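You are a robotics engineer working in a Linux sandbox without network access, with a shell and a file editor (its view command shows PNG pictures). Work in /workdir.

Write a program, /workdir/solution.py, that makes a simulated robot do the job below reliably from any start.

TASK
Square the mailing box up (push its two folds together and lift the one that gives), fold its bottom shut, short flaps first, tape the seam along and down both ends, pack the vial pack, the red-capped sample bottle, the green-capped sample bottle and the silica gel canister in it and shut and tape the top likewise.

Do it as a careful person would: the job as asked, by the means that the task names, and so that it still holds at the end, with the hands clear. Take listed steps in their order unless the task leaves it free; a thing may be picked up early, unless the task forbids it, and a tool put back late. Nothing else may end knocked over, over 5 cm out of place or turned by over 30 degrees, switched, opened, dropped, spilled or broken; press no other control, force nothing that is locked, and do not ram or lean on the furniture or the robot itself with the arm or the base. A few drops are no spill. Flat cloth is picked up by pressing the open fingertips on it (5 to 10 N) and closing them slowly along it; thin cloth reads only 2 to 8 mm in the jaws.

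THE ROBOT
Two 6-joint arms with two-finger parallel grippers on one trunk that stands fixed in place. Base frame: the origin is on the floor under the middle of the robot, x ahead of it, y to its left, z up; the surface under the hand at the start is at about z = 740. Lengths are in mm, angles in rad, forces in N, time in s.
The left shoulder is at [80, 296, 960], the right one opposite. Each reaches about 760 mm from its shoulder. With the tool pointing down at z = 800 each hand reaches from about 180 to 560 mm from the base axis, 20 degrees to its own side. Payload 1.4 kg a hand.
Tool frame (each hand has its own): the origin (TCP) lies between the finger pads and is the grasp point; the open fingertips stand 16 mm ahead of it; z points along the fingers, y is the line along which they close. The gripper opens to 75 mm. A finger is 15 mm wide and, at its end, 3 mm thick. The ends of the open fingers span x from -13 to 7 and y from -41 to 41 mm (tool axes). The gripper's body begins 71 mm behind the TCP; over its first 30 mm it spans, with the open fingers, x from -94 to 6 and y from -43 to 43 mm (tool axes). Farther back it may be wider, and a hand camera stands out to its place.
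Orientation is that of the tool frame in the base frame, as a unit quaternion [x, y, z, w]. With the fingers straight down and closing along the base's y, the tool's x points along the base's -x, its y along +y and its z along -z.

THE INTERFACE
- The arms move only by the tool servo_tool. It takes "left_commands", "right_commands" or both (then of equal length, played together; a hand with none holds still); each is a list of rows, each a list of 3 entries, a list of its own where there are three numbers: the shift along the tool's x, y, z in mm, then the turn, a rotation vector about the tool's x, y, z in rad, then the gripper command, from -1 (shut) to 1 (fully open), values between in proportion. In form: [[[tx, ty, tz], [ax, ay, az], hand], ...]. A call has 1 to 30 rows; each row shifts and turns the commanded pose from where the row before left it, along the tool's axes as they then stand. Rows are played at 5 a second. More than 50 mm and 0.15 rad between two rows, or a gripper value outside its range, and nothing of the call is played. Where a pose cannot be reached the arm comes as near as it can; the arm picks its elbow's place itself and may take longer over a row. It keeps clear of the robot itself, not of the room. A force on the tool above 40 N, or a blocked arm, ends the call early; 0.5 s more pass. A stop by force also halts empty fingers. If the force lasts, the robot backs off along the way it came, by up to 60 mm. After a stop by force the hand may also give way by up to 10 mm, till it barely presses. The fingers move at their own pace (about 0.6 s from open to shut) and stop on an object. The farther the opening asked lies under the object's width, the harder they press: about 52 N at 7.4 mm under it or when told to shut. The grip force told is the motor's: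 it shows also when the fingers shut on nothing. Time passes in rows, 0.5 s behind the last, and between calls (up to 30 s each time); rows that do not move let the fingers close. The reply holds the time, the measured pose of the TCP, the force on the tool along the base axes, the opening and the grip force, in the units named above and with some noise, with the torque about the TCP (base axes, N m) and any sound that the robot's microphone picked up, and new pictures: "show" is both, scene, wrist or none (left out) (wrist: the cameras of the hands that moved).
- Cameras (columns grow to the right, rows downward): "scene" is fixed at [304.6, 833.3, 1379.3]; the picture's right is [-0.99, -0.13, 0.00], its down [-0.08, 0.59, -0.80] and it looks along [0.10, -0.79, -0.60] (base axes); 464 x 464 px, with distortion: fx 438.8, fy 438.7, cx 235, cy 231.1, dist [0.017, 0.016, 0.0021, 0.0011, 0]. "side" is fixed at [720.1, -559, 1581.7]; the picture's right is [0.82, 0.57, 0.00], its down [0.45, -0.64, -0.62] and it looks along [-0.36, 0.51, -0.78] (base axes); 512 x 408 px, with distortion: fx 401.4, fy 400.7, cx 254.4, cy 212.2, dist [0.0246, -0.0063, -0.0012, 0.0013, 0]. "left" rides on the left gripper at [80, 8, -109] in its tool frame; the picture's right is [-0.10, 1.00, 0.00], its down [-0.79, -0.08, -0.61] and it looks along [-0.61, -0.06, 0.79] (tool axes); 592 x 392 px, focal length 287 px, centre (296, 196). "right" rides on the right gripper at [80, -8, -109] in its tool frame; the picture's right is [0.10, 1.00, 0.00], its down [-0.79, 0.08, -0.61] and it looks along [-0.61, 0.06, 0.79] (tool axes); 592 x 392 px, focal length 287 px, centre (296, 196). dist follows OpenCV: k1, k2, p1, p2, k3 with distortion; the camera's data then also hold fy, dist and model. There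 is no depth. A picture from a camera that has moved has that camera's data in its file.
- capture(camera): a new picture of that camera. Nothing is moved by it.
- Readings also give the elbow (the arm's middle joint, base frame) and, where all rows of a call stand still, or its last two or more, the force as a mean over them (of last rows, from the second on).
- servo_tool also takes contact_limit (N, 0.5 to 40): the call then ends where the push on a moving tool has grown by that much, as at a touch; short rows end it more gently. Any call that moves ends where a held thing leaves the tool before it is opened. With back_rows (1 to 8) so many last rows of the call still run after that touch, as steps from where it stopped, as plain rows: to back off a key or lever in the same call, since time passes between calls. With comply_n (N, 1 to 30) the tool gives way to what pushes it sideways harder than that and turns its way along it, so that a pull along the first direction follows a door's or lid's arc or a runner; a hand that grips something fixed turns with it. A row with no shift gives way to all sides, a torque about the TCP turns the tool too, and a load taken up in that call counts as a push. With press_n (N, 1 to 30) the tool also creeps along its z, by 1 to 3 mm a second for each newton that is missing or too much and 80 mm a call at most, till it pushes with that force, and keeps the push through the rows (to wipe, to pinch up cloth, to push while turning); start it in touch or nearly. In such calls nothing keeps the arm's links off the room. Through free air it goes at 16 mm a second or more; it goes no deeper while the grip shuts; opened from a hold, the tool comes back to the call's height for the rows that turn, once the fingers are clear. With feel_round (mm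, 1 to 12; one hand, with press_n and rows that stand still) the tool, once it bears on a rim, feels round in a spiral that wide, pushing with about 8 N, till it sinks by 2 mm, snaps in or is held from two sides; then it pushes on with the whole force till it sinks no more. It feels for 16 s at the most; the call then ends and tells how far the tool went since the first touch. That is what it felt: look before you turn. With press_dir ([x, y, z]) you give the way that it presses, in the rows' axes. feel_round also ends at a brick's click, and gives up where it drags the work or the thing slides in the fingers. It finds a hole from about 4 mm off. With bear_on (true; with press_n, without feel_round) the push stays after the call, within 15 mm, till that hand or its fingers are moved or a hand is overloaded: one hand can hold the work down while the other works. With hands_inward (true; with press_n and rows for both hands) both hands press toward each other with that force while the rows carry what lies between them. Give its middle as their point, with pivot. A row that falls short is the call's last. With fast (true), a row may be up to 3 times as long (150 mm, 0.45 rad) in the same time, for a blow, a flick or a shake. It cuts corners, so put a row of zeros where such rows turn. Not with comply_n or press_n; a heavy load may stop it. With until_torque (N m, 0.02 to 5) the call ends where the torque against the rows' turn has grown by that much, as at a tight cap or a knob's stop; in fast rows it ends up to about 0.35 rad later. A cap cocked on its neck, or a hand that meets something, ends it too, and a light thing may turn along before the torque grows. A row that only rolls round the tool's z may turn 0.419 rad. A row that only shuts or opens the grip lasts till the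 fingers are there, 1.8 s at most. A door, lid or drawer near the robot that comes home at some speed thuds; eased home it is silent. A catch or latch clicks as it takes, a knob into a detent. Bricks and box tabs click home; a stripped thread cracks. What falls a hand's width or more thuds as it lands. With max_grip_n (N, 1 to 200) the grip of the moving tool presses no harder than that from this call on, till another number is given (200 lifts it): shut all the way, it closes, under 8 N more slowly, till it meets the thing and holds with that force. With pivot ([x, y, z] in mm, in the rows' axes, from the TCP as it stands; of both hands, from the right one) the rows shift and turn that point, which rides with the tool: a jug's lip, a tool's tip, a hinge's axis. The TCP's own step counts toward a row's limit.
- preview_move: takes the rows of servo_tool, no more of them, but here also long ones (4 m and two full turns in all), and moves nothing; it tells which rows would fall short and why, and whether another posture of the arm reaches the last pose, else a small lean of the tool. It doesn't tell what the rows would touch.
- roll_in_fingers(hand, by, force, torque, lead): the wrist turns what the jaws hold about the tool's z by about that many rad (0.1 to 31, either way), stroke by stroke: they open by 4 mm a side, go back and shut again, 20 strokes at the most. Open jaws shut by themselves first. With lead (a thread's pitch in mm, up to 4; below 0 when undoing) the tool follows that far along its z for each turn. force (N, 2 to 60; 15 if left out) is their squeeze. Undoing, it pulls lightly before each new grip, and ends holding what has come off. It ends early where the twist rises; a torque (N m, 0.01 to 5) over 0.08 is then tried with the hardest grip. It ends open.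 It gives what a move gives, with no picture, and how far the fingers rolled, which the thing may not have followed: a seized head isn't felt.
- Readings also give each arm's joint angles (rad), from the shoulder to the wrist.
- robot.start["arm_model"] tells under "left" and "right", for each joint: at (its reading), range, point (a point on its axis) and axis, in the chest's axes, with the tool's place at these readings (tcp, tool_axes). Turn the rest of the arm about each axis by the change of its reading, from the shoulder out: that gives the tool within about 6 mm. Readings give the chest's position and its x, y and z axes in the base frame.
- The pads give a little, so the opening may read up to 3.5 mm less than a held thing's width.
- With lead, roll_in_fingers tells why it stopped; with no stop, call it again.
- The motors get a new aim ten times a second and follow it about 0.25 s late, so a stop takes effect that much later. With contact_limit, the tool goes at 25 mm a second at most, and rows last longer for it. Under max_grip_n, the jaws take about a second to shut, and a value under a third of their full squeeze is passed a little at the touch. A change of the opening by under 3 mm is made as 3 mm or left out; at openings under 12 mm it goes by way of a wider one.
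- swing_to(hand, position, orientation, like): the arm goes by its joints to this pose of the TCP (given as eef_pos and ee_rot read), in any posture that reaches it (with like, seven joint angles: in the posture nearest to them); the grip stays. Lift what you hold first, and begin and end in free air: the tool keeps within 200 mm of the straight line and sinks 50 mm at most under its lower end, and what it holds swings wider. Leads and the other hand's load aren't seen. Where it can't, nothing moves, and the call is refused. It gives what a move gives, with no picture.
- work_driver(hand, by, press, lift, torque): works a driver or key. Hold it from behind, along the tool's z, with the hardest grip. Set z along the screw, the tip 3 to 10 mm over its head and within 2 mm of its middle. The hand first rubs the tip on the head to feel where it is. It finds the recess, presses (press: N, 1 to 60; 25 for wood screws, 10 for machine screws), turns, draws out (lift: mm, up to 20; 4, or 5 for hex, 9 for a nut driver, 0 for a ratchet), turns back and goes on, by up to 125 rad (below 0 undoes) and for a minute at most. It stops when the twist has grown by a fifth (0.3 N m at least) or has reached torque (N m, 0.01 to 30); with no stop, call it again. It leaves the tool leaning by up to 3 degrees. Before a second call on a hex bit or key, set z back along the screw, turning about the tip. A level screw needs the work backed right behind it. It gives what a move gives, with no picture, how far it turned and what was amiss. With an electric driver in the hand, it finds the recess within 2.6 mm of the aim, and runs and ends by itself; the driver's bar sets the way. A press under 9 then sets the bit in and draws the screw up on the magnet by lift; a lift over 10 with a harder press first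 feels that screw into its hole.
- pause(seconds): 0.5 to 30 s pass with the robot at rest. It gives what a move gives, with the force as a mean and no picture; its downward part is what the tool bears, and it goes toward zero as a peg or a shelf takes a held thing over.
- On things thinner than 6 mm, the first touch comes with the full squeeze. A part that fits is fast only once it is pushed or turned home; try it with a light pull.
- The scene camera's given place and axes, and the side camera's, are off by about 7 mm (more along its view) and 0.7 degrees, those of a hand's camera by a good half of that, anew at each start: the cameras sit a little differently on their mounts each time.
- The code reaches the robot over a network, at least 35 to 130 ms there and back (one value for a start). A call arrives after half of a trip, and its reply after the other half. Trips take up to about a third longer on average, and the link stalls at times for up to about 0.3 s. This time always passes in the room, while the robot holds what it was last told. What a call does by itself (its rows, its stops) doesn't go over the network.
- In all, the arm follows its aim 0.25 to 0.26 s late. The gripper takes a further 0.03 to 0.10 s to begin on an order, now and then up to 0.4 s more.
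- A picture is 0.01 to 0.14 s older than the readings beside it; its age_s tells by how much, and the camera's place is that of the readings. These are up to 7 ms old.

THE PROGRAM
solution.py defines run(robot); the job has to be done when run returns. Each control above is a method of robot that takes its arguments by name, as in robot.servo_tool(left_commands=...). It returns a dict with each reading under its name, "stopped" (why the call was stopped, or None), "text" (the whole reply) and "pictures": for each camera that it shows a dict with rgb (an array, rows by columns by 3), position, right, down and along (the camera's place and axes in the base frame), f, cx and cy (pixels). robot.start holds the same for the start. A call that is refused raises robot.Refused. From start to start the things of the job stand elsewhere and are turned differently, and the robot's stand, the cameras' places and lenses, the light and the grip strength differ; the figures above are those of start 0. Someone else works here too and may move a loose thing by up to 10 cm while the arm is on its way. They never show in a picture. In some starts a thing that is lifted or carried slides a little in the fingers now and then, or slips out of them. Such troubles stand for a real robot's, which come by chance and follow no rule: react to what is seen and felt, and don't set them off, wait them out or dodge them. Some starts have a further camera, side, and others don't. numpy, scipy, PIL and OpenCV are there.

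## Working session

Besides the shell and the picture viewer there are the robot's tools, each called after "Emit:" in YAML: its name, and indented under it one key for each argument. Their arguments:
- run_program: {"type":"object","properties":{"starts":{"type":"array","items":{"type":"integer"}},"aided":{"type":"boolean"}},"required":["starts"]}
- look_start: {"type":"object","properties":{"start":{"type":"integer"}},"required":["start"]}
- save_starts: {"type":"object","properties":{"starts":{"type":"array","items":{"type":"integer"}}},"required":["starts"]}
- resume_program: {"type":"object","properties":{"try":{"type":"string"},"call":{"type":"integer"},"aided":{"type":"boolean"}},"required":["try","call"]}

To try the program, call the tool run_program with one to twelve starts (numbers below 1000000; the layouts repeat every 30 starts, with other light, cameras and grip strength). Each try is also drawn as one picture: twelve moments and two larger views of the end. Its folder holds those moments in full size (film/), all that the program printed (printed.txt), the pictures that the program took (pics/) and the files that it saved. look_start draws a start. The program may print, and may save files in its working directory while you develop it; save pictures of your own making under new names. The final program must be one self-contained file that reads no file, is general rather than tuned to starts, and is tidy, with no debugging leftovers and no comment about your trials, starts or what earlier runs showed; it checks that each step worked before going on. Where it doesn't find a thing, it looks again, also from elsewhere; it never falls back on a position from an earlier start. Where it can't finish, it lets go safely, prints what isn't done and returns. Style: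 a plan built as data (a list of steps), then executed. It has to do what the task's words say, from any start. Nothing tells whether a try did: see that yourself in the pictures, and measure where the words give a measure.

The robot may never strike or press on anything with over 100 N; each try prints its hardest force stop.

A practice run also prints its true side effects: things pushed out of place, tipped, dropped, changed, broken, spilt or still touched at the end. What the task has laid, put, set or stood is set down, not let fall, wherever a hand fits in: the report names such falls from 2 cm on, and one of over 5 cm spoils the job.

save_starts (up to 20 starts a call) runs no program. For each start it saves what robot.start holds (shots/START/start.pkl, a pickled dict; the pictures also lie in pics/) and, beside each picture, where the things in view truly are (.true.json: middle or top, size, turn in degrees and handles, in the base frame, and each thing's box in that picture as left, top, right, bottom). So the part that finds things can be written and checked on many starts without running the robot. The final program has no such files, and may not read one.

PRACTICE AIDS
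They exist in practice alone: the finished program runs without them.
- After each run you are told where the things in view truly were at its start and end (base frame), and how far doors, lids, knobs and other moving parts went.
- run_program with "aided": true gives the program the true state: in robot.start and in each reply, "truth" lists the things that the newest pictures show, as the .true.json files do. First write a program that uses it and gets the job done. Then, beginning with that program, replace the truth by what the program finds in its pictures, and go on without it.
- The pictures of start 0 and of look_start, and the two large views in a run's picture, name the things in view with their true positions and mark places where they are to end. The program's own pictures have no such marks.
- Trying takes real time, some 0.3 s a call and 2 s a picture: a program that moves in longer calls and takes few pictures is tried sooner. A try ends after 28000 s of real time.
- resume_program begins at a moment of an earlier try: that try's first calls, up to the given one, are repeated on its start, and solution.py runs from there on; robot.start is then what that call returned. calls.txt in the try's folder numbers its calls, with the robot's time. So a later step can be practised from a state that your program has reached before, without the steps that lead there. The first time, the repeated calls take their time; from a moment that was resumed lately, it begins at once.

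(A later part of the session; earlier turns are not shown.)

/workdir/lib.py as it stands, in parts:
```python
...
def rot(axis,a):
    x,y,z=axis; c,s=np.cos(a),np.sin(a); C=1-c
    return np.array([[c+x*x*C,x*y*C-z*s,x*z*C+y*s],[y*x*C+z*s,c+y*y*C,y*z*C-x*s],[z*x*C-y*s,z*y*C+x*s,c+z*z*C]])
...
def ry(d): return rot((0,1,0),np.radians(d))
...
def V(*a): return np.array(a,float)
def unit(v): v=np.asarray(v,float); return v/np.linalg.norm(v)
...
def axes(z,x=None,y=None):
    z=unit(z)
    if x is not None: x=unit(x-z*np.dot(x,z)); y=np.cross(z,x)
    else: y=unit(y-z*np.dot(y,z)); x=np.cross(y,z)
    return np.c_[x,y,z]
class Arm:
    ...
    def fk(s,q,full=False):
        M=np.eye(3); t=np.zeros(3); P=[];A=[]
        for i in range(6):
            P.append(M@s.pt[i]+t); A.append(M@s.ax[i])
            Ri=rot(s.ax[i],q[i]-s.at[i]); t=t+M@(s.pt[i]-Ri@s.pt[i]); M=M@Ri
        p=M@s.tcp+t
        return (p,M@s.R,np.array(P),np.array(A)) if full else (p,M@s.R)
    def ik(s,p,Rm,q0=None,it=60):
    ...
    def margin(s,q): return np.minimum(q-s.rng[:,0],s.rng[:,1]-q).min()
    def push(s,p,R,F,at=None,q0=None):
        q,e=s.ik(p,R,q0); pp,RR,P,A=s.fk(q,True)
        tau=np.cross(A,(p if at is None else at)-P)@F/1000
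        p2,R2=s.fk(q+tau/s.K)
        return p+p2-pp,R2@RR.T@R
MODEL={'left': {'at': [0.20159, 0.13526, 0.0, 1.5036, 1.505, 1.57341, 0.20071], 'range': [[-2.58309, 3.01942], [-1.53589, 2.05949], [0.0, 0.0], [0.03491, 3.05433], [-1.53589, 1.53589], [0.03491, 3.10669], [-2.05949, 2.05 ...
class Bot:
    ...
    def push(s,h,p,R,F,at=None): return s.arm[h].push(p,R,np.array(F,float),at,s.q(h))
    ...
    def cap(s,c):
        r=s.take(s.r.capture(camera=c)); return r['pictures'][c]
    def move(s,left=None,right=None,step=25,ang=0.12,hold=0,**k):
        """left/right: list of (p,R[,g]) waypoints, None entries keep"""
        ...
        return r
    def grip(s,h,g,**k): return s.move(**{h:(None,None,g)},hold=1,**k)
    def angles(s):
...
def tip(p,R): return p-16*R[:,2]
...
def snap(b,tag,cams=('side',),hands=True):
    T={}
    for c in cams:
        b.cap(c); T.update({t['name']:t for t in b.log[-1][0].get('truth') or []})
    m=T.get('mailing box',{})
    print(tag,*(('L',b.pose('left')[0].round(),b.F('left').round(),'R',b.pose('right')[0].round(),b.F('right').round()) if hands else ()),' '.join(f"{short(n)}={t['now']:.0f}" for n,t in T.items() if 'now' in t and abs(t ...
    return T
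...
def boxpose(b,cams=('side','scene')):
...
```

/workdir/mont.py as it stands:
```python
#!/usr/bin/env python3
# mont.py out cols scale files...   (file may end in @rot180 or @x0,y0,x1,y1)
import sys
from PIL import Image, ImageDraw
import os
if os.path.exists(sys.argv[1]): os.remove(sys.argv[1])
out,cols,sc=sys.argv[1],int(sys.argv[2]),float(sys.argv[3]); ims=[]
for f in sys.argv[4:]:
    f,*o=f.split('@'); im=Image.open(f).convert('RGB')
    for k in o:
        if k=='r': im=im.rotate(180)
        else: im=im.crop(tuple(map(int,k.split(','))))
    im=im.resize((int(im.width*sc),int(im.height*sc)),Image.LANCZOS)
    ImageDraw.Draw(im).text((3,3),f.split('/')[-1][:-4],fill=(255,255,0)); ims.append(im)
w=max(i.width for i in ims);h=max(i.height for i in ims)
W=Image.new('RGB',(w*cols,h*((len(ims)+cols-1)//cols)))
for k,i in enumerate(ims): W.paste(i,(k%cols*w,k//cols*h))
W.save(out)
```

Emit:
run_program:
  starts: [0]
  aided: true

```text
start 0: the program ran to its end; ended at 53 s after 40 calls; force stops 0; side effects: none; picture: runs/011_start0/film.png
truly, at the start (base frame, mm): mailing box middle [427.0, 32.0, 742.0], turned -87.0 degrees; vial pack middle [358.0, 258.0, 759.0], turned -87.0 degrees; mailing box inside top [383.0, 30.0, 828.0], turned -87.0 degrees; red-capped sample bottle middle [301.0, -331.0, 775.0], turned -74.0 degrees; green-capped sample bottle middle [554.0, 244.0, 775.0], turned 61.0 degrees; silica gel canister middle [598.0, 375.0, 761.0], turned -93.0 degrees; mailing box back bottom flap middle [341.0, -142.0, 752.0], turned to 0.0 degrees (shut 90.0, open 0.0); mailing box right bottom flap middle [347.0, -177.0, 745.0], turned to -0.0 degrees (shut 90.0, open 0.0); mailing box back wall middle [435.0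, -138.0, 752.0], turned to 178.0 degrees (shut 90.0, open 0.0); mailing box right wall middle [437.0, -173.0, 745.0], turned to 2.0 degrees (shut 90.0, open 0.0); mailing box front bottom flap middle [333.0, 28.0, 742.0], turned to 0.0 degrees (shut 90.0, open 0.0); mailing box left bottom flap middle [336.0, 63.0, 749.0], turned to 0.0 degrees (shut 90.0, open 0.0); mailing box left wall middle [426.0, 67.0, 749.0], turned to 2.0 degrees (shut 90.0, open 0.0); mailing box back top flap middle [529.0, -133.0, 752.0], turned to 0.0 degrees (shut 90.0, open 0.0); mailing box right top flap middle [527.0, -169.0, 745.0], turned to -0.0 degrees (shut 90.0, open 0.0); mailing box front top flap middle [521.0, 36.0, 742.0], turned to 0.0 degrees (shut 90.0, open 0.0)
truly, at the end (base frame, mm): mailing box middle [426.0, 31.0, 742.0], turned -89.0 degrees; vial pack middle [358.0, 258.0, 759.0], turned -87.0 degrees; mailing box inside top [382.0, 31.0, 828.0], turned -89.0 degrees; red-capped sample bottle middle [301.0, -331.0, 775.0], turned -74.0 degrees; green-capped sample bottle middle [554.0, 245.0, 775.0], turned 62.0 degrees; silica gel canister middle [598.0, 375.0, 761.0], turned -93.0 degrees; mailing box right wall middle [429.0, -93.0, 829.0], turned to 88.2 degrees (shut 90.0, open 0.0); mailing box back wall middle [427.0, 26.0, 915.0], turned to 91.8 degrees (shut 90.0, open 0.0); mailing box right top flap middle [519.0, -91.0, 828.0], turned to -0.0 degrees (shut 90.0, open 0.0); mailing box right bottom flap middle [339.0, -95.0, 828.0], turned to -0.0 degrees (shut 90.0, open 0.0); mailing box back top flap middle [520.0, 28.0, 915.0], turned to 0.0 degrees (shut 90.0, open 0.0); mailing box back bottom flap middle [333.0, 25.0, 915.0], turned to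 0.0 degrees (shut 90.0, open 0.0); mailing box left bottom flap middle [334.0, 149.0, 829.0], turned to 0.0 degrees (shut 90.0, open 0.0); mailing box front top flap middle [520.0, 33.0, 742.0], turned to 0.1 degrees (shut 90.0, open 0.0); mailing box front bottom flap middle [333.0, 30.0, 742.0], turned to 0.0 degrees (shut 90.0, open 0.0); mailing box left wall middle [424.0, 151.0, 829.0], turned to 88.2 degrees (shut 90.0, open 0.0)
truly, parts that move: mailing box back bottom flap turns from 90 (shut) to 0 (open) degrees: 0 at the start, 0 to 0 on the way, 0 at the end; mailing box right bottom flap turns from 90 (shut) to 0 (open) degrees: -0 at the start, -0 to -0 on the way, -0 at the end; mailing box back wall turns from 90 (shut) to 0 (open) degrees: 178 at the start, 45 to 178 on the way, 91.8 at the end; mailing box right wall turns from 90 (shut) to 0 (open) degrees: 2 at the start, 2 to 135 on the way, 88.2 at the end; mailing box front bottom flap turns from 90 (shut) to 0 (open) degrees: 0 at the start, 0 to 0 on the way, 0 at the end; mailing box left bottom flap turns from 90 (shut) to 0 (open) degrees: 0 at the start, 0 to 0 on the way, 0 at the end; mailing box left wall turns from 90 (shut) to 0 (open) degrees: 2 at the start, 2 to 135 on the way, 88.2 at the end; mailing box back top flap turns from 90 (shut) to 0 (open) degrees: 0 at the start, 0 to 0 on the way, 0 at the end
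F20 L [420. 157. 758.] [-1. 20.  5.] R [ 433. -211.  792.] [ -2. -20.  -0.] bw=178 [425.0, 32.0, 750.0] -88.0 4
F26 L [420. 154. 759.] [-2. 25.  4.] R [ 431. -208.  798.] [  1. -23.   2.] bw=167 lw=13 [425.0, 30.0, 742.0] -88.0 0
ph20 F16 L [420. 156. 758.] [ 0. 14.  4.] R [ 433. -206.  821.] [  0. -14.   1.] bw=159 lw=21 [426.0, 30.0, 742.0] -88.0 0
ph30 F10 L [421. 157. 757.] [2. 9. 2.] R [ 433. -200.  840.] [-0. -8.  0.] bw=152 lw=28 [426.0, 30.0, 742.0] -88.0 0
ph45 F7 L [421. 158. 756.] [-1.  5.  4.] R [ 433. -165.  878.] [-0. -6.  2.] lw=48 bw=132 [426.0, 29.0, 742.0] -88.0 0
ph60 F5 L [421. 159. 756.] [-1.  3.  4.] R [ 432. -127.  900.] [ 1. -4.  2.] rw=63 lw=63 bw=117 [427.0, 29.0, 742.0] -88.0 0
ph75 F4 L [421. 159. 756.] [5. 3. 2.] R [ 431. -103.  910.] [-3. -3. -0.] lw=76 rw=76 bw=104 [427.0, 28.0, 743.0] -88.0 0
cr L [421. 159. 756.] [2. 4. 4.] R [431. -78. 911.] [ 0. -4.  8.] lw=89 rw=89 bw=91 [427.0, 28.0, 743.0] -88.0 1
ph100 L [300. 329. 946.] [-0. -0. -0.] R [431. -54. 911.] [-3. -3.  6.] rw=96 bw=84 lw=96 [427.0, 32.0, 742.0] -88.0 0
ph110 L [300. 329. 946.] [-1. -1. -1.] R [430. -21. 905.] [-3. -1.  5.] rw=110 bw=70 lw=110 [427.0, 33.0, 742.0] -88.0 0
ph120 L [300. 330. 946.] [ 1. -0. -1.] R [430.   7. 892.] [4. 4. 4.] rw=123 bw=57 lw=123 [427.0, 33.0, 742.0] -88.0 0
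ph130 L [300. 330. 946.] [ 0.  1. -1.] R [428.  27. 873.] [-6. -1.  2.] rw=135 bw=45 lw=135 [427.0, 28.0, 742.0] -88.0 0
ph140 L [300. 330. 947.] [ 0. -0. -0.] R [428.  39. 875.] [-8. -8.  9.] rw=135 bw=45 lw=135 [428.0, 36.0, 742.0] -88.0 0
ph150 L [300. 330. 947.] [ 1. -0. -0.] R [430.  60. 876.] [-6. -9. 12.] rw=135 bw=45 lw=135 [430.0, 55.0, 742.0] -89.0 0
back L [300. 329. 947.] [2. 0. 0.] R [430. -47. 906.] [3. 1. 2.] rw=109 bw=71 lw=109 [426.0, 31.0, 742.0] -89.0 0
rel L [300. 330. 947.] [1. 0. 0.] R [430. -77. 935.] [-1. -1. -0.] rw=89 bw=91 lw=89 [426.0, 31.0, 742.0] -89.0 0
wait L [300. 330. 947.] [ 1.  0. -1.] R [431. -77. 935.] [-1.  0. -0.] rw=88 bw=92 lw=88 [426.0, 31.0, 742.0] -89.0 0
```

```bash
cd /workdir
cat > tmp/k1.py <<'E'
exec(open('/workdir/lib.py').read())
A={h:Arm(MODEL[h],V(0,0,959.8)) for h in('left','right')}
a=A['right']
for X in (360,420,480):
  for t in (10,20,30,45):
    for dl in (-20,0,20,40):
        o=[]; q=np.array([0,.8,1.5,0,2.4,0.])
        for th,z in((0,829),(0,900),(30,915),(60,915),(90,915),(90,876)):
            R0=axes(V(np.sin(np.radians(t)),np.cos(np.radians(t)),0),y=Z); R=ry(th+dl)@R0
            q,e=a.ik(tip(V(X,-124,z),R),R,q,200); o.append(f'{np.degrees(a.margin(q)):.0f}' if e<1 else f'x{e:.0f}')
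        print(X,t,dl,o,end=' ; ')
    print()
E
python3 tmp/k1.py | tr -d "',"
```

```text
360 10 -20 [x173 x134 6 7 7 7] ; 360 10 0 [x68 x26 6 7 8 8] ; 360 10 20 [6 6 7 8 9 9] ; 360 10 40 [7 7 7 9 10 10] ; 
360 20 -20 [x233 x183 5 16 17 17] ; 360 20 0 [x111 x56 16 17 18 18] ; 360 20 20 [2 16 17 18 19 19] ; 360 20 40 [16 16 17 18 13 19] ; 
360 30 -20 [x344 x267 0 24 28 28] ; 360 30 0 [x171 x97 20 28 28 28] ; 360 30 20 [x25 14 27 28 28 28] ; 360 30 40 [24 23 28 28 9 16] ; 
360 45 -20 [x301 x337 x36 17 24 24] ; 360 45 0 [x315 x193 12 24 24 24] ; 360 45 20 [x88 8 24 24 23 24] ; 360 45 40 [15 16 24 24 1 8] ; 
420 10 -20 [x116 x84 6 7 8 8] ; 420 10 0 [x21 4 7 7 8 8] ; 420 10 20 [6 6 7 8 9 9] ; 420 10 40 [7 7 8 8 8 9] ; 
420 20 -20 [x157 x118 15 17 17 17] ; 420 20 0 [x51 x9 17 17 18 18] ; 420 20 20 [14 16 17 18 19 19] ; 420 20 40 [17 17 17 18 4 10] ; 
420 30 -20 [x220 x169 10 27 28 28] ; 420 30 0 [x90 x36 27 28 28 28] ; 420 30 20 [8 23 28 28 22 28] ; 420 30 40 [27 27 28 28 x2 5] ; 
420 45 -20 [x408 x318 4 25 24 24] ; 420 45 0 [x182 x93 26 25 24 24] ; 420 45 20 [x2 19 25 24 15 22] ; 420 45 40 [25 25 24 25 x44 x14] ; 
480 10 -20 [x65 x40 7 7 8 8] ; 480 10 0 [6 7 7 7 8 8] ; 480 10 20 [7 7 7 8 9 9] ; 480 10 40 [7 7 8 8 x11 2] ; 
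480 20 -20 [x95 x65 17 17 18 18] ; 480 20 0 [x2 8 17 17 18 18] ; 480 20 20 [17 17 17 18 15 19] ; 480 20 40 [17 17 18 18 x30 x10] ; 
480 30 -20 [x138 x101 20 28 28 28] ; 480 30 0 [x30 3 27 28 28 28] ; 480 30 20 [20 27 28 28 11 17] ; 480 30 40 [28 28 28 24 x64 x39] ; 
480 45 -20 [x248 x185 14 26 25 25] ; 480 45 0 [x85 x27 26 25 25 25] ; 480 45 20 [13 27 25 25 4 11] ; 480 45 40 [26 26 25 19 x182 x141] ; 
```

```bash
cd /workdir; python3 - <<'E'
s=open('lib.py').read()
s=s.replace("""    def grip(s,h,g""","""    def solve(s,h,p,R):
        a=s.arm[h]; best=None; az=np.arctan2(p[1]-a.pt[0][1],p[0]-60)*a.ax[0][2]
        for q0 in (s.q(h),[az,.6,1.3,.9,1.57,0],[az,.6,1.3,.9,1.57,1.5],[az,.6,1.3,.9,1.57,-1.5]):
            q,e=a.ik(np.array(p,float),R,q0,150)
            if best is None or e<best[1]: best=(q,e)
            if e<.5: break
        if best[1]>1: print('IK short',h,p,best[1],np.degrees(best[0]))
        return best[0]
    def jmove(s,step=40,**W):
        P={}
        for h,t in W.items():
            a=s.arm[h]; q0=a.ik(*s.cmd[h],s.q(h))[0]; q1=s.solve(h,t[0],t[1])
            P[h]=[(*a.fk(q0+(q1-q0)*f),*t[2:]) for f in np.linspace(0,1,7)[1:-1]]+[t]
        return s.move(**P,step=step,ang=.145)
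    def grip(s,h,g""")
open('lib.py','w').write(s)
E
cat > exp/turn.py <<'E'
SG={'left':-1,'right':1}
def turn(b,O,B,th,z1,O1=None,dl=25,t=25,F=7):
    u=B[:,0]*[1,1,0]; u=unit(u)*np.sign(-u[1]); w=np.cross(Z,u); t=np.radians(t)
    def pose(h,c,a,gap,F):
        s=SG[h]; R=rot(-u,np.radians(a+dl))@axes(w*np.sin(t)-s*u*np.cos(t),y=s*Z)
        return b.push(h,tip(c+s*u*(124+gap),R),R,-s*F*u)+(1,)
    a0=0 if th>0 else 90
    both=lambda *a:{h:pose(h,*a) for h in SG}
    b.jmove(**both(O+40*Z,a0,50,0)); b.move(**both(O,a0,20,0)); b.move(**both(O,a0,0,F),step=8,hold=1); snap(b,'squeezed')
    O1=O if O1 is None else O1; top=V(O1[0],O1[1],740+178)
    W=[both(V(O[0],O[1],900),a0,0,F)]+[both(top,a0+th*f,0,F) for f in (.25,.5,.75,1)]
    b.move(**{h:[x[h] for x in W] for h in SG},step=15,ang=.1); snap(b,'turned')
    c=V(O1[0],O1[1],z1)
    b.move(**both(c,a0+th,0,F),step=8,hold=1); snap(b,'down')
    b.move(**both(c,a0+th,25,0),step=8); b.move(**both(c+50*Z,a0+th,50,0))
E
cat exp/turn.py > exp/e7.py; cat >> exp/e7.py <<'E'
def main(b):
    O,B=boxpose(b); print(O,B)
    b.move(right=(V(400,-250,980),b.cmd['right'][1]))
    turn(b,O,B,90,873,O1=V(420,0,0))
    O,B=boxpose(b); print(O,B)
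    u=B[:,0]; v=np.cross(Z,u); top=O+50*Z
    def pose(h,al,r=62,gap=0,t=40):
        s=SG[h]; a=np.radians(al); t=np.radians(t); R=axes(-s*u*np.sin(t)-Z*np.cos(t),x=s*u)
        e=-s*u*np.sin(a)+Z*np.cos(a); n=s*u*np.cos(a)+Z*np.sin(a)
        return (tip(top+s*118*u+r*e+(6+gap)*n,R),R,-1)
    b.jmove(**{h:pose(h,0,gap=40) for h in SG})
    for al in (45,90,135,160):
        b.move(**{h:[pose(h,a) for a in range(0,al+1,15)] for h in SG},step=12,hold=1); snap(b,f'to{al}')
        b.move(**{h:[pose(h,a) for a in range(al,-1,-15)] for h in SG},step=15,hold=1); snap(b,'back')
    b.cap('scene'); b.cap('left')
E
./mk exp/e7.py 11 40
```

```text
/workdir/runs/011_start0 None 40 53.0 s capture
```

Emit:
resume_program:
  try: "runs/011_start0"
  call: 40
  aided: true

```text
start 0: the program ran to its end; ended at 113 s after 34 calls; force stops 0; side effects: none; picture: runs/012_start0/film.png
truly, at the start (base frame, mm): mailing box middle [427.0, 32.0, 742.0], turned -87.0 degrees; vial pack middle [358.0, 258.0, 759.0], turned -87.0 degrees; mailing box inside top [383.0, 30.0, 828.0], turned -87.0 degrees; red-capped sample bottle middle [301.0, -331.0, 775.0], turned -74.0 degrees; green-capped sample bottle middle [554.0, 244.0, 775.0], turned 61.0 degrees; silica gel canister middle [598.0, 375.0, 761.0], turned -93.0 degrees; mailing box back bottom flap middle [341.0, -142.0, 752.0], turned to 0.0 degrees (shut 90.0, open 0.0); mailing box right bottom flap middle [347.0, -177.0, 745.0], turned to -0.0 degrees (shut 90.0, open 0.0); mailing box back wall middle [435.0, -138.0, 752.0], turned to 178.0 degrees (shut 90.0, open 0.0); mailing box right wall middle [437.0, -173.0, 745.0], turned to 2.0 degrees (shut 90.0, open 0.0); mailing box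 front bottom flap middle [333.0, 28.0, 742.0], turned to 0.0 degrees (shut 90.0, open 0.0); mailing box left bottom flap middle [336.0, 63.0, 749.0], turned to 0.0 degrees (shut 90.0, open 0.0); mailing box left wall middle [426.0, 67.0, 749.0], turned to 2.0 degrees (shut 90.0, open 0.0); mailing box back top flap middle [529.0, -133.0, 752.0], turned to 0.0 degrees (shut 90.0, open 0.0); mailing box right top flap middle [527.0, -169.0, 745.0], turned to -0.0 degrees (shut 90.0, open 0.0); mailing box front top flap middle [521.0, 36.0, 742.0], turned to 0.0 degrees (shut 90.0, open 0.0)
truly, at the end (base frame, mm): mailing box middle [350.0, 184.0, 742.0], turned -82.0 degrees; vial pack middle [340.0, 345.0, 759.0], turned -82.0 degrees; mailing box inside top [306.0, 178.0, 828.0], turned -82.0 degrees; red-capped sample bottle middle [301.0, -331.0, 775.0], turned -74.0 degrees; green-capped sample bottle middle [554.0, 245.0, 775.0], turned 62.0 degrees; silica gel canister middle [598.0, 375.0, 761.0], turned -93.0 degrees; mailing box back wall middle [372.0, 33.0, 820.0], turned to 153.9 degrees (shut 90.0, open 0.0); mailing box right wall middle [378.0, -11.0, 779.0], turned to 26.1 degrees (shut 90.0, open 0.0); mailing box left wall middle [344.0, 228.0, 783.0], turned to 26.1 degrees (shut 90.0, open 0.0); mailing box back bottom flap middle [279.0, 20.0, 820.0], turned to 0.1 degrees (shut 90.0, open 0.0); mailing box back top flap middle [464.0, 46.0, 820.0], turned to 0.9 degrees (shut 90.0, open 0.0); mailing box right bottom flap middle [289.0, -24.0, 779.0], turned to -0.0 degrees (shut 90.0, open 0.0); mailing box right top flap middle [467.0, 1.0, 779.0], turned to -0.0 degrees (shut 90.0, open 0.0); mailing box left bottom flap middle [255.0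, 216.0, 783.0], turned to 0.0 degrees (shut 90.0, open 0.0); mailing box left top flap middle [433.0, 240.0, 783.0], turned to 0.5 degrees (shut 90.0, open 0.0); mailing box front bottom flap middle [257.0, 171.0, 742.0], turned to 0.3 degrees (shut 90.0, open 0.0)
truly, parts that move: mailing box back bottom flap turns from 90 (shut) to 0 (open) degrees: 0 at the start, 0 to 0.1 on the way, 0.1 at the end; mailing box right bottom flap turns from 90 (shut) to 0 (open) degrees: -0 at the start, -0 to -0 on the way, -0 at the end; mailing box back wall turns from 90 (shut) to 0 (open) degrees: 178 at the start, 45 to 178 on the way, 153.9 at the end; mailing box right wall turns from 90 (shut) to 0 (open) degrees: 2 at the start, 2 to 135 on the way, 26.1 at the end; mailing box front bottom flap turns from 90 (shut) to 0 (open) degrees: 0 at the start, 0 to 0.3 on the way, 0.3 at the end; mailing box left bottom flap turns from 90 (shut) to 0 (open) degrees: 0 at the start, 0 to 0 on the way, 0 at the end; mailing box left wall turns from 90 (shut) to 0 (open) degrees: 2 at the start, 2 to 135 on the way, 26.1 at the end; mailing box back top flap turns from 90 (shut) to 0 (open) degrees: 0 at the start, 0 to 2.4 on the way, 0.9 at the end
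pose rw=88 bw=92 lw=88 [426.0, 31.0, 742.0] -89.0 0
[426.5  29.  829. ] [[ 0.  0. -1.]
 [-1.  0. -0.]
 [ 0.  1.  0.]]
squeezed L [414. 168. 833.] [-2.  8.  3.] R [ 428. -113.  834.] [-1. -6.  1.] rw=88 lw=88 bw=92 [432.0, 31.0, 742.0] -87.0 0
turned L [422. 127. 938.] [-2. -0.  2.] R [ 426. -130.  934.] [-1. -1.  2.] rw=74 lw=74 btf=2 bw=106 [360.0, 51.0, 742.0] -87.0 0
down L [423. 126. 896.] [-0. -0.  4.] R [ 424. -130.  884.] [-0. -1. -1.] rw=45 lw=45 bw=135 [358.0, 117.0, 743.0] -86.0 1
pose lw=47 bw=133 rw=47 [356.0, 141.0, 742.0] -82.0 0
[363.5  83.5 806. ] [[ 0.1  0.  -1. ]
 [-1.  -0.  -0.1]
 [-0.   1.   0. ]]
to45 L [354. 171. 919.] [-0. -0.  0.] R [375.  -6. 918.] [-1. -0. -0.] bw=133 rw=47 lw=47 [356.0, 141.0, 742.0] -82.0 0
back L [346. 216. 928.] [ 0. -1. -1.] R [383. -48. 927.] [ 2.  1. -0.] bw=133 rw=47 lw=47 [356.0, 141.0, 742.0] -82.0 0
to90 L [356. 148. 876.] [-1.  0.  1.] R [376.  17. 880.] [ 0. -0.  2.] bw=141 rw=39 lw=39 [354.0, 157.0, 742.0] -82.0 0
back L [346. 216. 927.] [3. 0. 0.] R [383. -48. 928.] [2. 1. 0.] bw=134 rw=46 lw=46 [354.0, 157.0, 742.0] -82.0 0
to135 L [355. 163. 829.] [ 1. -0.  0.] R [377.   7. 833.] [-0.  1.  0.] bw=159 rw=21 lw=21 [351.0, 182.0, 742.0] -82.0 0
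back L [346. 217. 928.] [ 0. -1. -0.] R [384. -48. 927.] [ 2.  0. -1.] bw=150 rw=30 lw=30 [351.0, 182.0, 742.0] -82.0 0
to160 L [353. 174. 819.] [-1.  0.  1.] R [378.  -5. 822.] [0. 1. 2.] bw=163 rw=17 lw=17 [351.0, 183.0, 742.0] -82.0 0
back L [346. 205. 926.] [-1. -1. -1.] R [381. -38. 928.] [ 1.  2. -0.] bw=154 rw=26 lw=26 [350.0, 184.0, 742.0] -82.0 0
```

```bash
cd /workdir; ls; cat lib.py
```

```text
__pycache__
exp
kin.py
lib.py
mk
mont.py
pics
runs
shots
solution.py
start0
tmp
vis.py
import numpy as np, json, cv2, pickle
from scipy.spatial.transform import Rotation as Rot
np.set_printoptions(precision=1,suppress=True,linewidth=200)
def rot(axis,a):
    x,y,z=axis; c,s=np.cos(a),np.sin(a); C=1-c
    return np.array([[c+x*x*C,x*y*C-z*s,x*z*C+y*s],[y*x*C+z*s,c+y*y*C,y*z*C-x*s],[z*x*C-y*s,z*y*C+x*s,c+z*z*C]])
def rx(d): return rot((1,0,0),np.radians(d))
def ry(d): return rot((0,1,0),np.radians(d))
def rz(d): return rot((0,0,1),np.radians(d))
def V(*a): return np.array(a,float)
def unit(v): v=np.asarray(v,float); return v/np.linalg.norm(v)
def rv(M): return Rot.from_matrix(M).as_rotvec()
def expm(v): return Rot.from_rotvec(v).as_matrix()
D=np.diag([-1.,1,-1])
def axes(z,x=None,y=None):
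    z=unit(z)
    if x is not None: x=unit(x-z*np.dot(x,z)); y=np.cross(z,x)
    else: y=unit(y-z*np.dot(y,z)); x=np.cross(y,z)
    return np.c_[x,y,z]
class Arm:
    K=np.array([80,80,80,10,10,10.])
    def __init__(s,m,chest):
        k=[0,1,3,4,5,6]
        s.at=np.array(m['at'])[k]; s.rng=np.array(m['range'])[k]
        s.pt=np.array(m['point'])[k]+chest; s.ax=np.array(m['axis'])[k]; s.ax/=np.linalg.norm(s.ax,axis=1)[:,None]
        s.tcp=np.array(m['tcp'])+chest; s.R=Rot.from_matrix(np.array(m['tool_axes']).T).as_matrix()
    def fk(s,q,full=False):
        M=np.eye(3); t=np.zeros(3); P=[];A=[]
        for i in range(6):
            P.append(M@s.pt[i]+t); A.append(M@s.ax[i])
            Ri=rot(s.ax[i],q[i]-s.at[i]); t=t+M@(s.pt[i]-Ri@s.pt[i]); M=M@Ri
        p=M@s.tcp+t
        return (p,M@s.R,np.array(P),np.array(A)) if full else (p,M@s.R)
    def ik(s,p,Rm,q0=None,it=60):
        q=np.array(s.at if q0 is None else q0,float)
        for _ in range(it):
            pp,RR,P,A=s.fk(q,True)
            e=np.r_[p-pp,200*rv(Rm@RR.T)]
            if np.abs(e).max()<0.05: break
            J=np.vstack([np.cross(A,pp-P).T,200*A.T])
            dq=np.linalg.solve(J.T@J+30*np.eye(6),J.T@e); dq*=min(1,0.4/np.abs(dq).max())
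            q=np.clip(q+dq,s.rng[:,0],s.rng[:,1])
        return q,np.linalg.norm(e)
    def margin(s,q): return np.minimum(q-s.rng[:,0],s.rng[:,1]-q).min()
    def push(s,p,R,F,at=None,q0=None):
        q,e=s.ik(p,R,q0); pp,RR,P,A=s.fk(q,True)
        tau=np.cross(A,(p if at is None else at)-P)@F/1000
        p2,R2=s.fk(q+tau/s.K)
        return p+p2-pp,R2@RR.T@R
MODEL={'left': {'at': [0.20159, 0.13526, 0.0, 1.5036, 1.505, 1.57341, 0.20071], 'range': [[-2.58309, 3.01942], [-1.53589, 2.05949], [0.0, 0.0], [0.03491, 3.05433], [-1.53589, 1.53589], [0.03491, 3.10669], [-2.05949, 2.05949]], 'point': [[60.0, 300.0, -40.9], [79.6, 296.0, 0.0], [79.6, 296.0, 0.0], [114.5, 288.8, 261.6], [357.9, 239.1, 304.8], [396.5, 231.3, 230.7], [357.7, 239.3, 195.5]], 'axis': [[0.0, 0.0, -1.0], [0.2002, 0.9798, 0.0], [0.0, 0.0, 0.0], [0.2002, 0.9798, 0.0], [0.2002, 0.9798, 0.0], [0.9798, -0.2002, -0.0024], [0.0018, -0.0031, 1.0]], 'slides': [False, False, False, False, False, False, False], 'tcp': [313.5, 239.7, 64.6], 'tool_axes': [[-1.0, 0.0008, 0.0018], [0.0008, 1.0, 0.0031], [-0.0018, 0.0031, -1.0]]}, 'right': {'at': [0.5791, 0.34069, 0.0, 1.41284, 1.38649, 1.56504, 0.5777], 'range': [[-2.58309, 3.01942], [-1.53589, 2.05949], [0.0, 0.0], [0.03491, 3.05433], [-1.53589, 1.53589], [0.03491, 3.10669], [-2.05949, 2.05949]], 'point': [[60.0, -300.0, -40.9], [76.7, -289.0, 0.0], [76.7, -289.0, 0.0], [150.5, -240.8, 248.8], [361.3, -102.9, 263.3], [394.5, -81.3, 189.4], [361.4, -102.7, 154.0]], 'axis': [[0.0, 0.0, 1.0], [-0.5473, 0.837, 0.0], [0.0, 0.0, 0.0], [-0.5473, 0.837, 0.0], [-0.5473, 0.837, 0.0], [-0.837, -0.5473, -0.0016], [-0.0018, 0.0058, -1.0]], 'slides': [False, False, False, False, False, False, False], 'tcp': [317.1, -102.0, 23.1], 'tool_axes': [[-1.0, -0.0014, 0.0018], [-0.0014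, 1.0, 0.0058], [-0.0018, 0.0058, -1.0]]}}
class Bot:
    def q(s,h): return np.array(s.last[h+'_joint angles'])[[0,1,3,4,5,6]]
    def push(s,h,p,R,F,at=None): return s.arm[h].push(p,R,np.array(F,float),at,s.q(h))
    def save(s): s.log[0][0]['_base']=BASE; pickle.dump(s.log,open('log.pkl','wb'))
    def __init__(s,robot):
        s.arm={h:Arm(MODEL[h],V(0,0,959.8)) for h in('left','right')}
        s.r=robot; s.truth={}; s.cmd={}; s.g={}; s.log=[]; s.take(robot.start)
        for h in('left','right'):
            s.cmd[h]=s.pose(h); s.g[h]=float(np.clip(s.last[h+'_width']/37.5-1,-1,1))
    def take(s,r):
        if 'left_eef_pos' in r: s.last=r
        s.log.append(({k:v for k,v in r.items() if k!='pictures'},dict(s.cmd),dict(s.g)))
        for l in r['text'].split('\n'):
            if not l.startswith(('left_','right_','chest','time_s','taken','stops so far','left joints allow','right joints allow')): print('  TXT',l[:260])
        for t in r.get('truth') or []: s.truth[t['name'].replace('mailing box ','')]=t
        return r
    def pose(s,h): return np.array(s.last[h+'_eef_pos']),Rot.from_quat(s.last[h+'_ee_rot']).as_matrix()
    def F(s,h): return np.array(s.last[h+'_contact_force'])
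    def rep(s,h,tag=''):
        p,R=s.pose(h); c=s.cmd[h]
        print(f"{tag} t{s.last['time_s']} {h[0]} p{p} dp{p-c[0]} dR{np.degrees(rv(R@c[1].T))} F{s.F(h)} w{s.last[h+'_width']} g{s.last[h+'_grip_force']}",s.last['stopped'] or '',s.last.get('sound',''))
    def swing(s,h,p,R,**k):
        r=s.r.swing_to(hand=h,position=list(map(float,p)),orientation=list(Rot.from_matrix(R).as_quat()),**k); s.cmd[h]=(np.array(p,float),R); s.take(r)
    def cap(s,c):
        r=s.take(s.r.capture(camera=c)); return r['pictures'][c]
    def move(s,left=None,right=None,step=25,ang=0.12,hold=0,**k):
        """left/right: list of (p,R[,g]) waypoints, None entries keep"""
        W={h:w for h,w in(('left',left),('right',right)) if w is not None}
        W={h:([w] if isinstance(w,tuple) else w) for h,w in W.items()}
        n=max(len(w) for w in W.values()); P={h:[] for h in W}; cur={h:(*s.cmd[h],s.g[h]) for h in W}
        for i in range(n):
            nx={}; m=1
            for h,w in W.items():
                t=w[min(i,len(w)-1)]; c=cur[h]
                nx[h]=(c[0] if t[0] is None else np.array(t[0],float),c[1] if t[1] is None else t[1],t[2] if len(t)>2 else c[2])
                m=max(m,int(np.ceil(np.linalg.norm(nx[h][0]-c[0])/step-1e-6)),int(np.ceil(np.linalg.norm(rv(c[1].T@nx[h][1]))/ang-1e-6)))
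            for h in W:
                c,t=cur[h],nx[h]; v=rv(c[1].T@t[1])
                P[h]+=[(c[0]+(t[0]-c[0])*j/m,c[1]@expm(v*j/m),t[2]) for j in range(1,m+1)]
            cur=nx
        for h in W: P[h]+=[P[h][-1]]*hold
        N=len(P[h])
        for a in range(0,N,30):
            kw={}
            for h in W:
                rows=[]; p0,R0=s.cmd[h]
                for p,R,g in P[h][a:a+30]:
                    rows.append([(R0.T@(p-p0)).tolist(),rv(R0.T@R).tolist(),float(g)]); p0,R0=p,R
                kw[h+'_commands']=rows; s.cmd[h]=(p0,R0); s.g[h]=g
            kk=dict(k)
            if a+30<N: kk.pop('show',None)
            r=s.take(s.r.servo_tool(**kw,**kk))
            if r['stopped']:
                print('STOPPED',r['stopped'])
                for h in W: s.cmd[h]=s.pose(h)
                s.log[-1][1].update(s.cmd)
                break
        return r
    def solve(s,h,p,R):
        a=s.arm[h]; best=None; az=np.arctan2(p[1]-a.pt[0][1],p[0]-60)*a.ax[0][2]
        for q0 in (s.q(h),[az,.6,1.3,.9,1.57,0],[az,.6,1.3,.9,1.57,1.5],[az,.6,1.3,.9,1.57,-1.5]):
            q,e=a.ik(np.array(p,float),R,q0,150)
            if best is None or e<best[1]: best=(q,e)
            if e<.5: break
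        if best[1]>1: print('IK short',h,p,best[1],np.degrees(best[0]))
        return best[0]
    def jmove(s,step=40,**W):
        P={}
        for h,t in W.items():
            a=s.arm[h]; q0=a.ik(*s.cmd[h],s.q(h))[0]; q1=s.solve(h,t[0],t[1])
            P[h]=[(*a.fk(q0+(q1-q0)*f),*t[2:]) for f in np.linspace(0,1,7)[1:-1]]+[t]
        return s.move(**P,step=step,ang=.145)
    def grip(s,h,g,**k): return s.move(**{h:(None,None,g)},hold=1,**k)
    def angles(s):
        return ' '.join(f"{''.join(w[0] for w in n.split())}={t['now']:.1f}" for n,t in s.truth.items() if 'now' in t)

def boxframe(b):
    t=b.truth['back wall']; l=b.truth['left wall']
    u=unit((np.array(t['centre'])-l['centre'])*[1,1,0]); w=np.cross([0,0,1],u); C=np.array(t['centre'])-85*u; C[2]=740
    return C,u,w
Z=V(0,0,1)

def run(robot):
    b=Bot(robot)
    if RESUME:
        for h in b.cmd: b.cmd[h]=tuple(map(np.array,RESUME[0][h])); b.g[h]=RESUME[1][h]
        b.truth.update(RESUME[2])
    try: main(b)
    finally: b.save()
RESUME=None; BASE=0

def tilted(u,w,t): return axes(-Z*np.cos(np.radians(t))+u*np.sin(np.radians(t)),x=-w)
def tip(p,R): return p-16*R[:,2]
def short(n): return ''.join(w[0] for w in n.replace('mailing box ','').split())
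def snap(b,tag,cams=('side',),hands=True):
    T={}
    for c in cams:
        b.cap(c); T.update({t['name']:t for t in b.log[-1][0].get('truth') or []})
    m=T.get('mailing box',{})
    print(tag,*(('L',b.pose('left')[0].round(),b.F('left').round(),'R',b.pose('right')[0].round(),b.F('right').round()) if hands else ()),' '.join(f"{short(n)}={t['now']:.0f}" for n,t in T.items() if 'now' in t and abs(t['now'])>2),m.get('centre'),m.get('yaw'),m.get('tilt'))
    return T
def wallang(T):
    for n in ('left wall','right wall','back wall'):
        t=T.get('mailing box '+n)
        if t: return t['now'] if n!='back wall' else 180-t['now']
def boxpose(b,cams=('side','scene')):
    T=snap(b,'pose',cams,False); g=lambda n:T.get('mailing box '+n if n else 'mailing box')
    c=lambda n:np.array(g(n)['centre'])
    if g('left wall') and g('right wall'): O=(c('left wall')+c('right wall'))/2; u=unit(c('right wall')-c('left wall'))
    else:
        O=(c('')+c('back wall'))/2; wl=g('left wall') or g('right wall'); u=unit(np.array(wl['centre'])-O)*(-1 if g('left wall') else 1)
    e3=np.array((g('back wall') or g('left wall') or g('right wall'))['axis'])
    return O,axes(e3,x=u)
```

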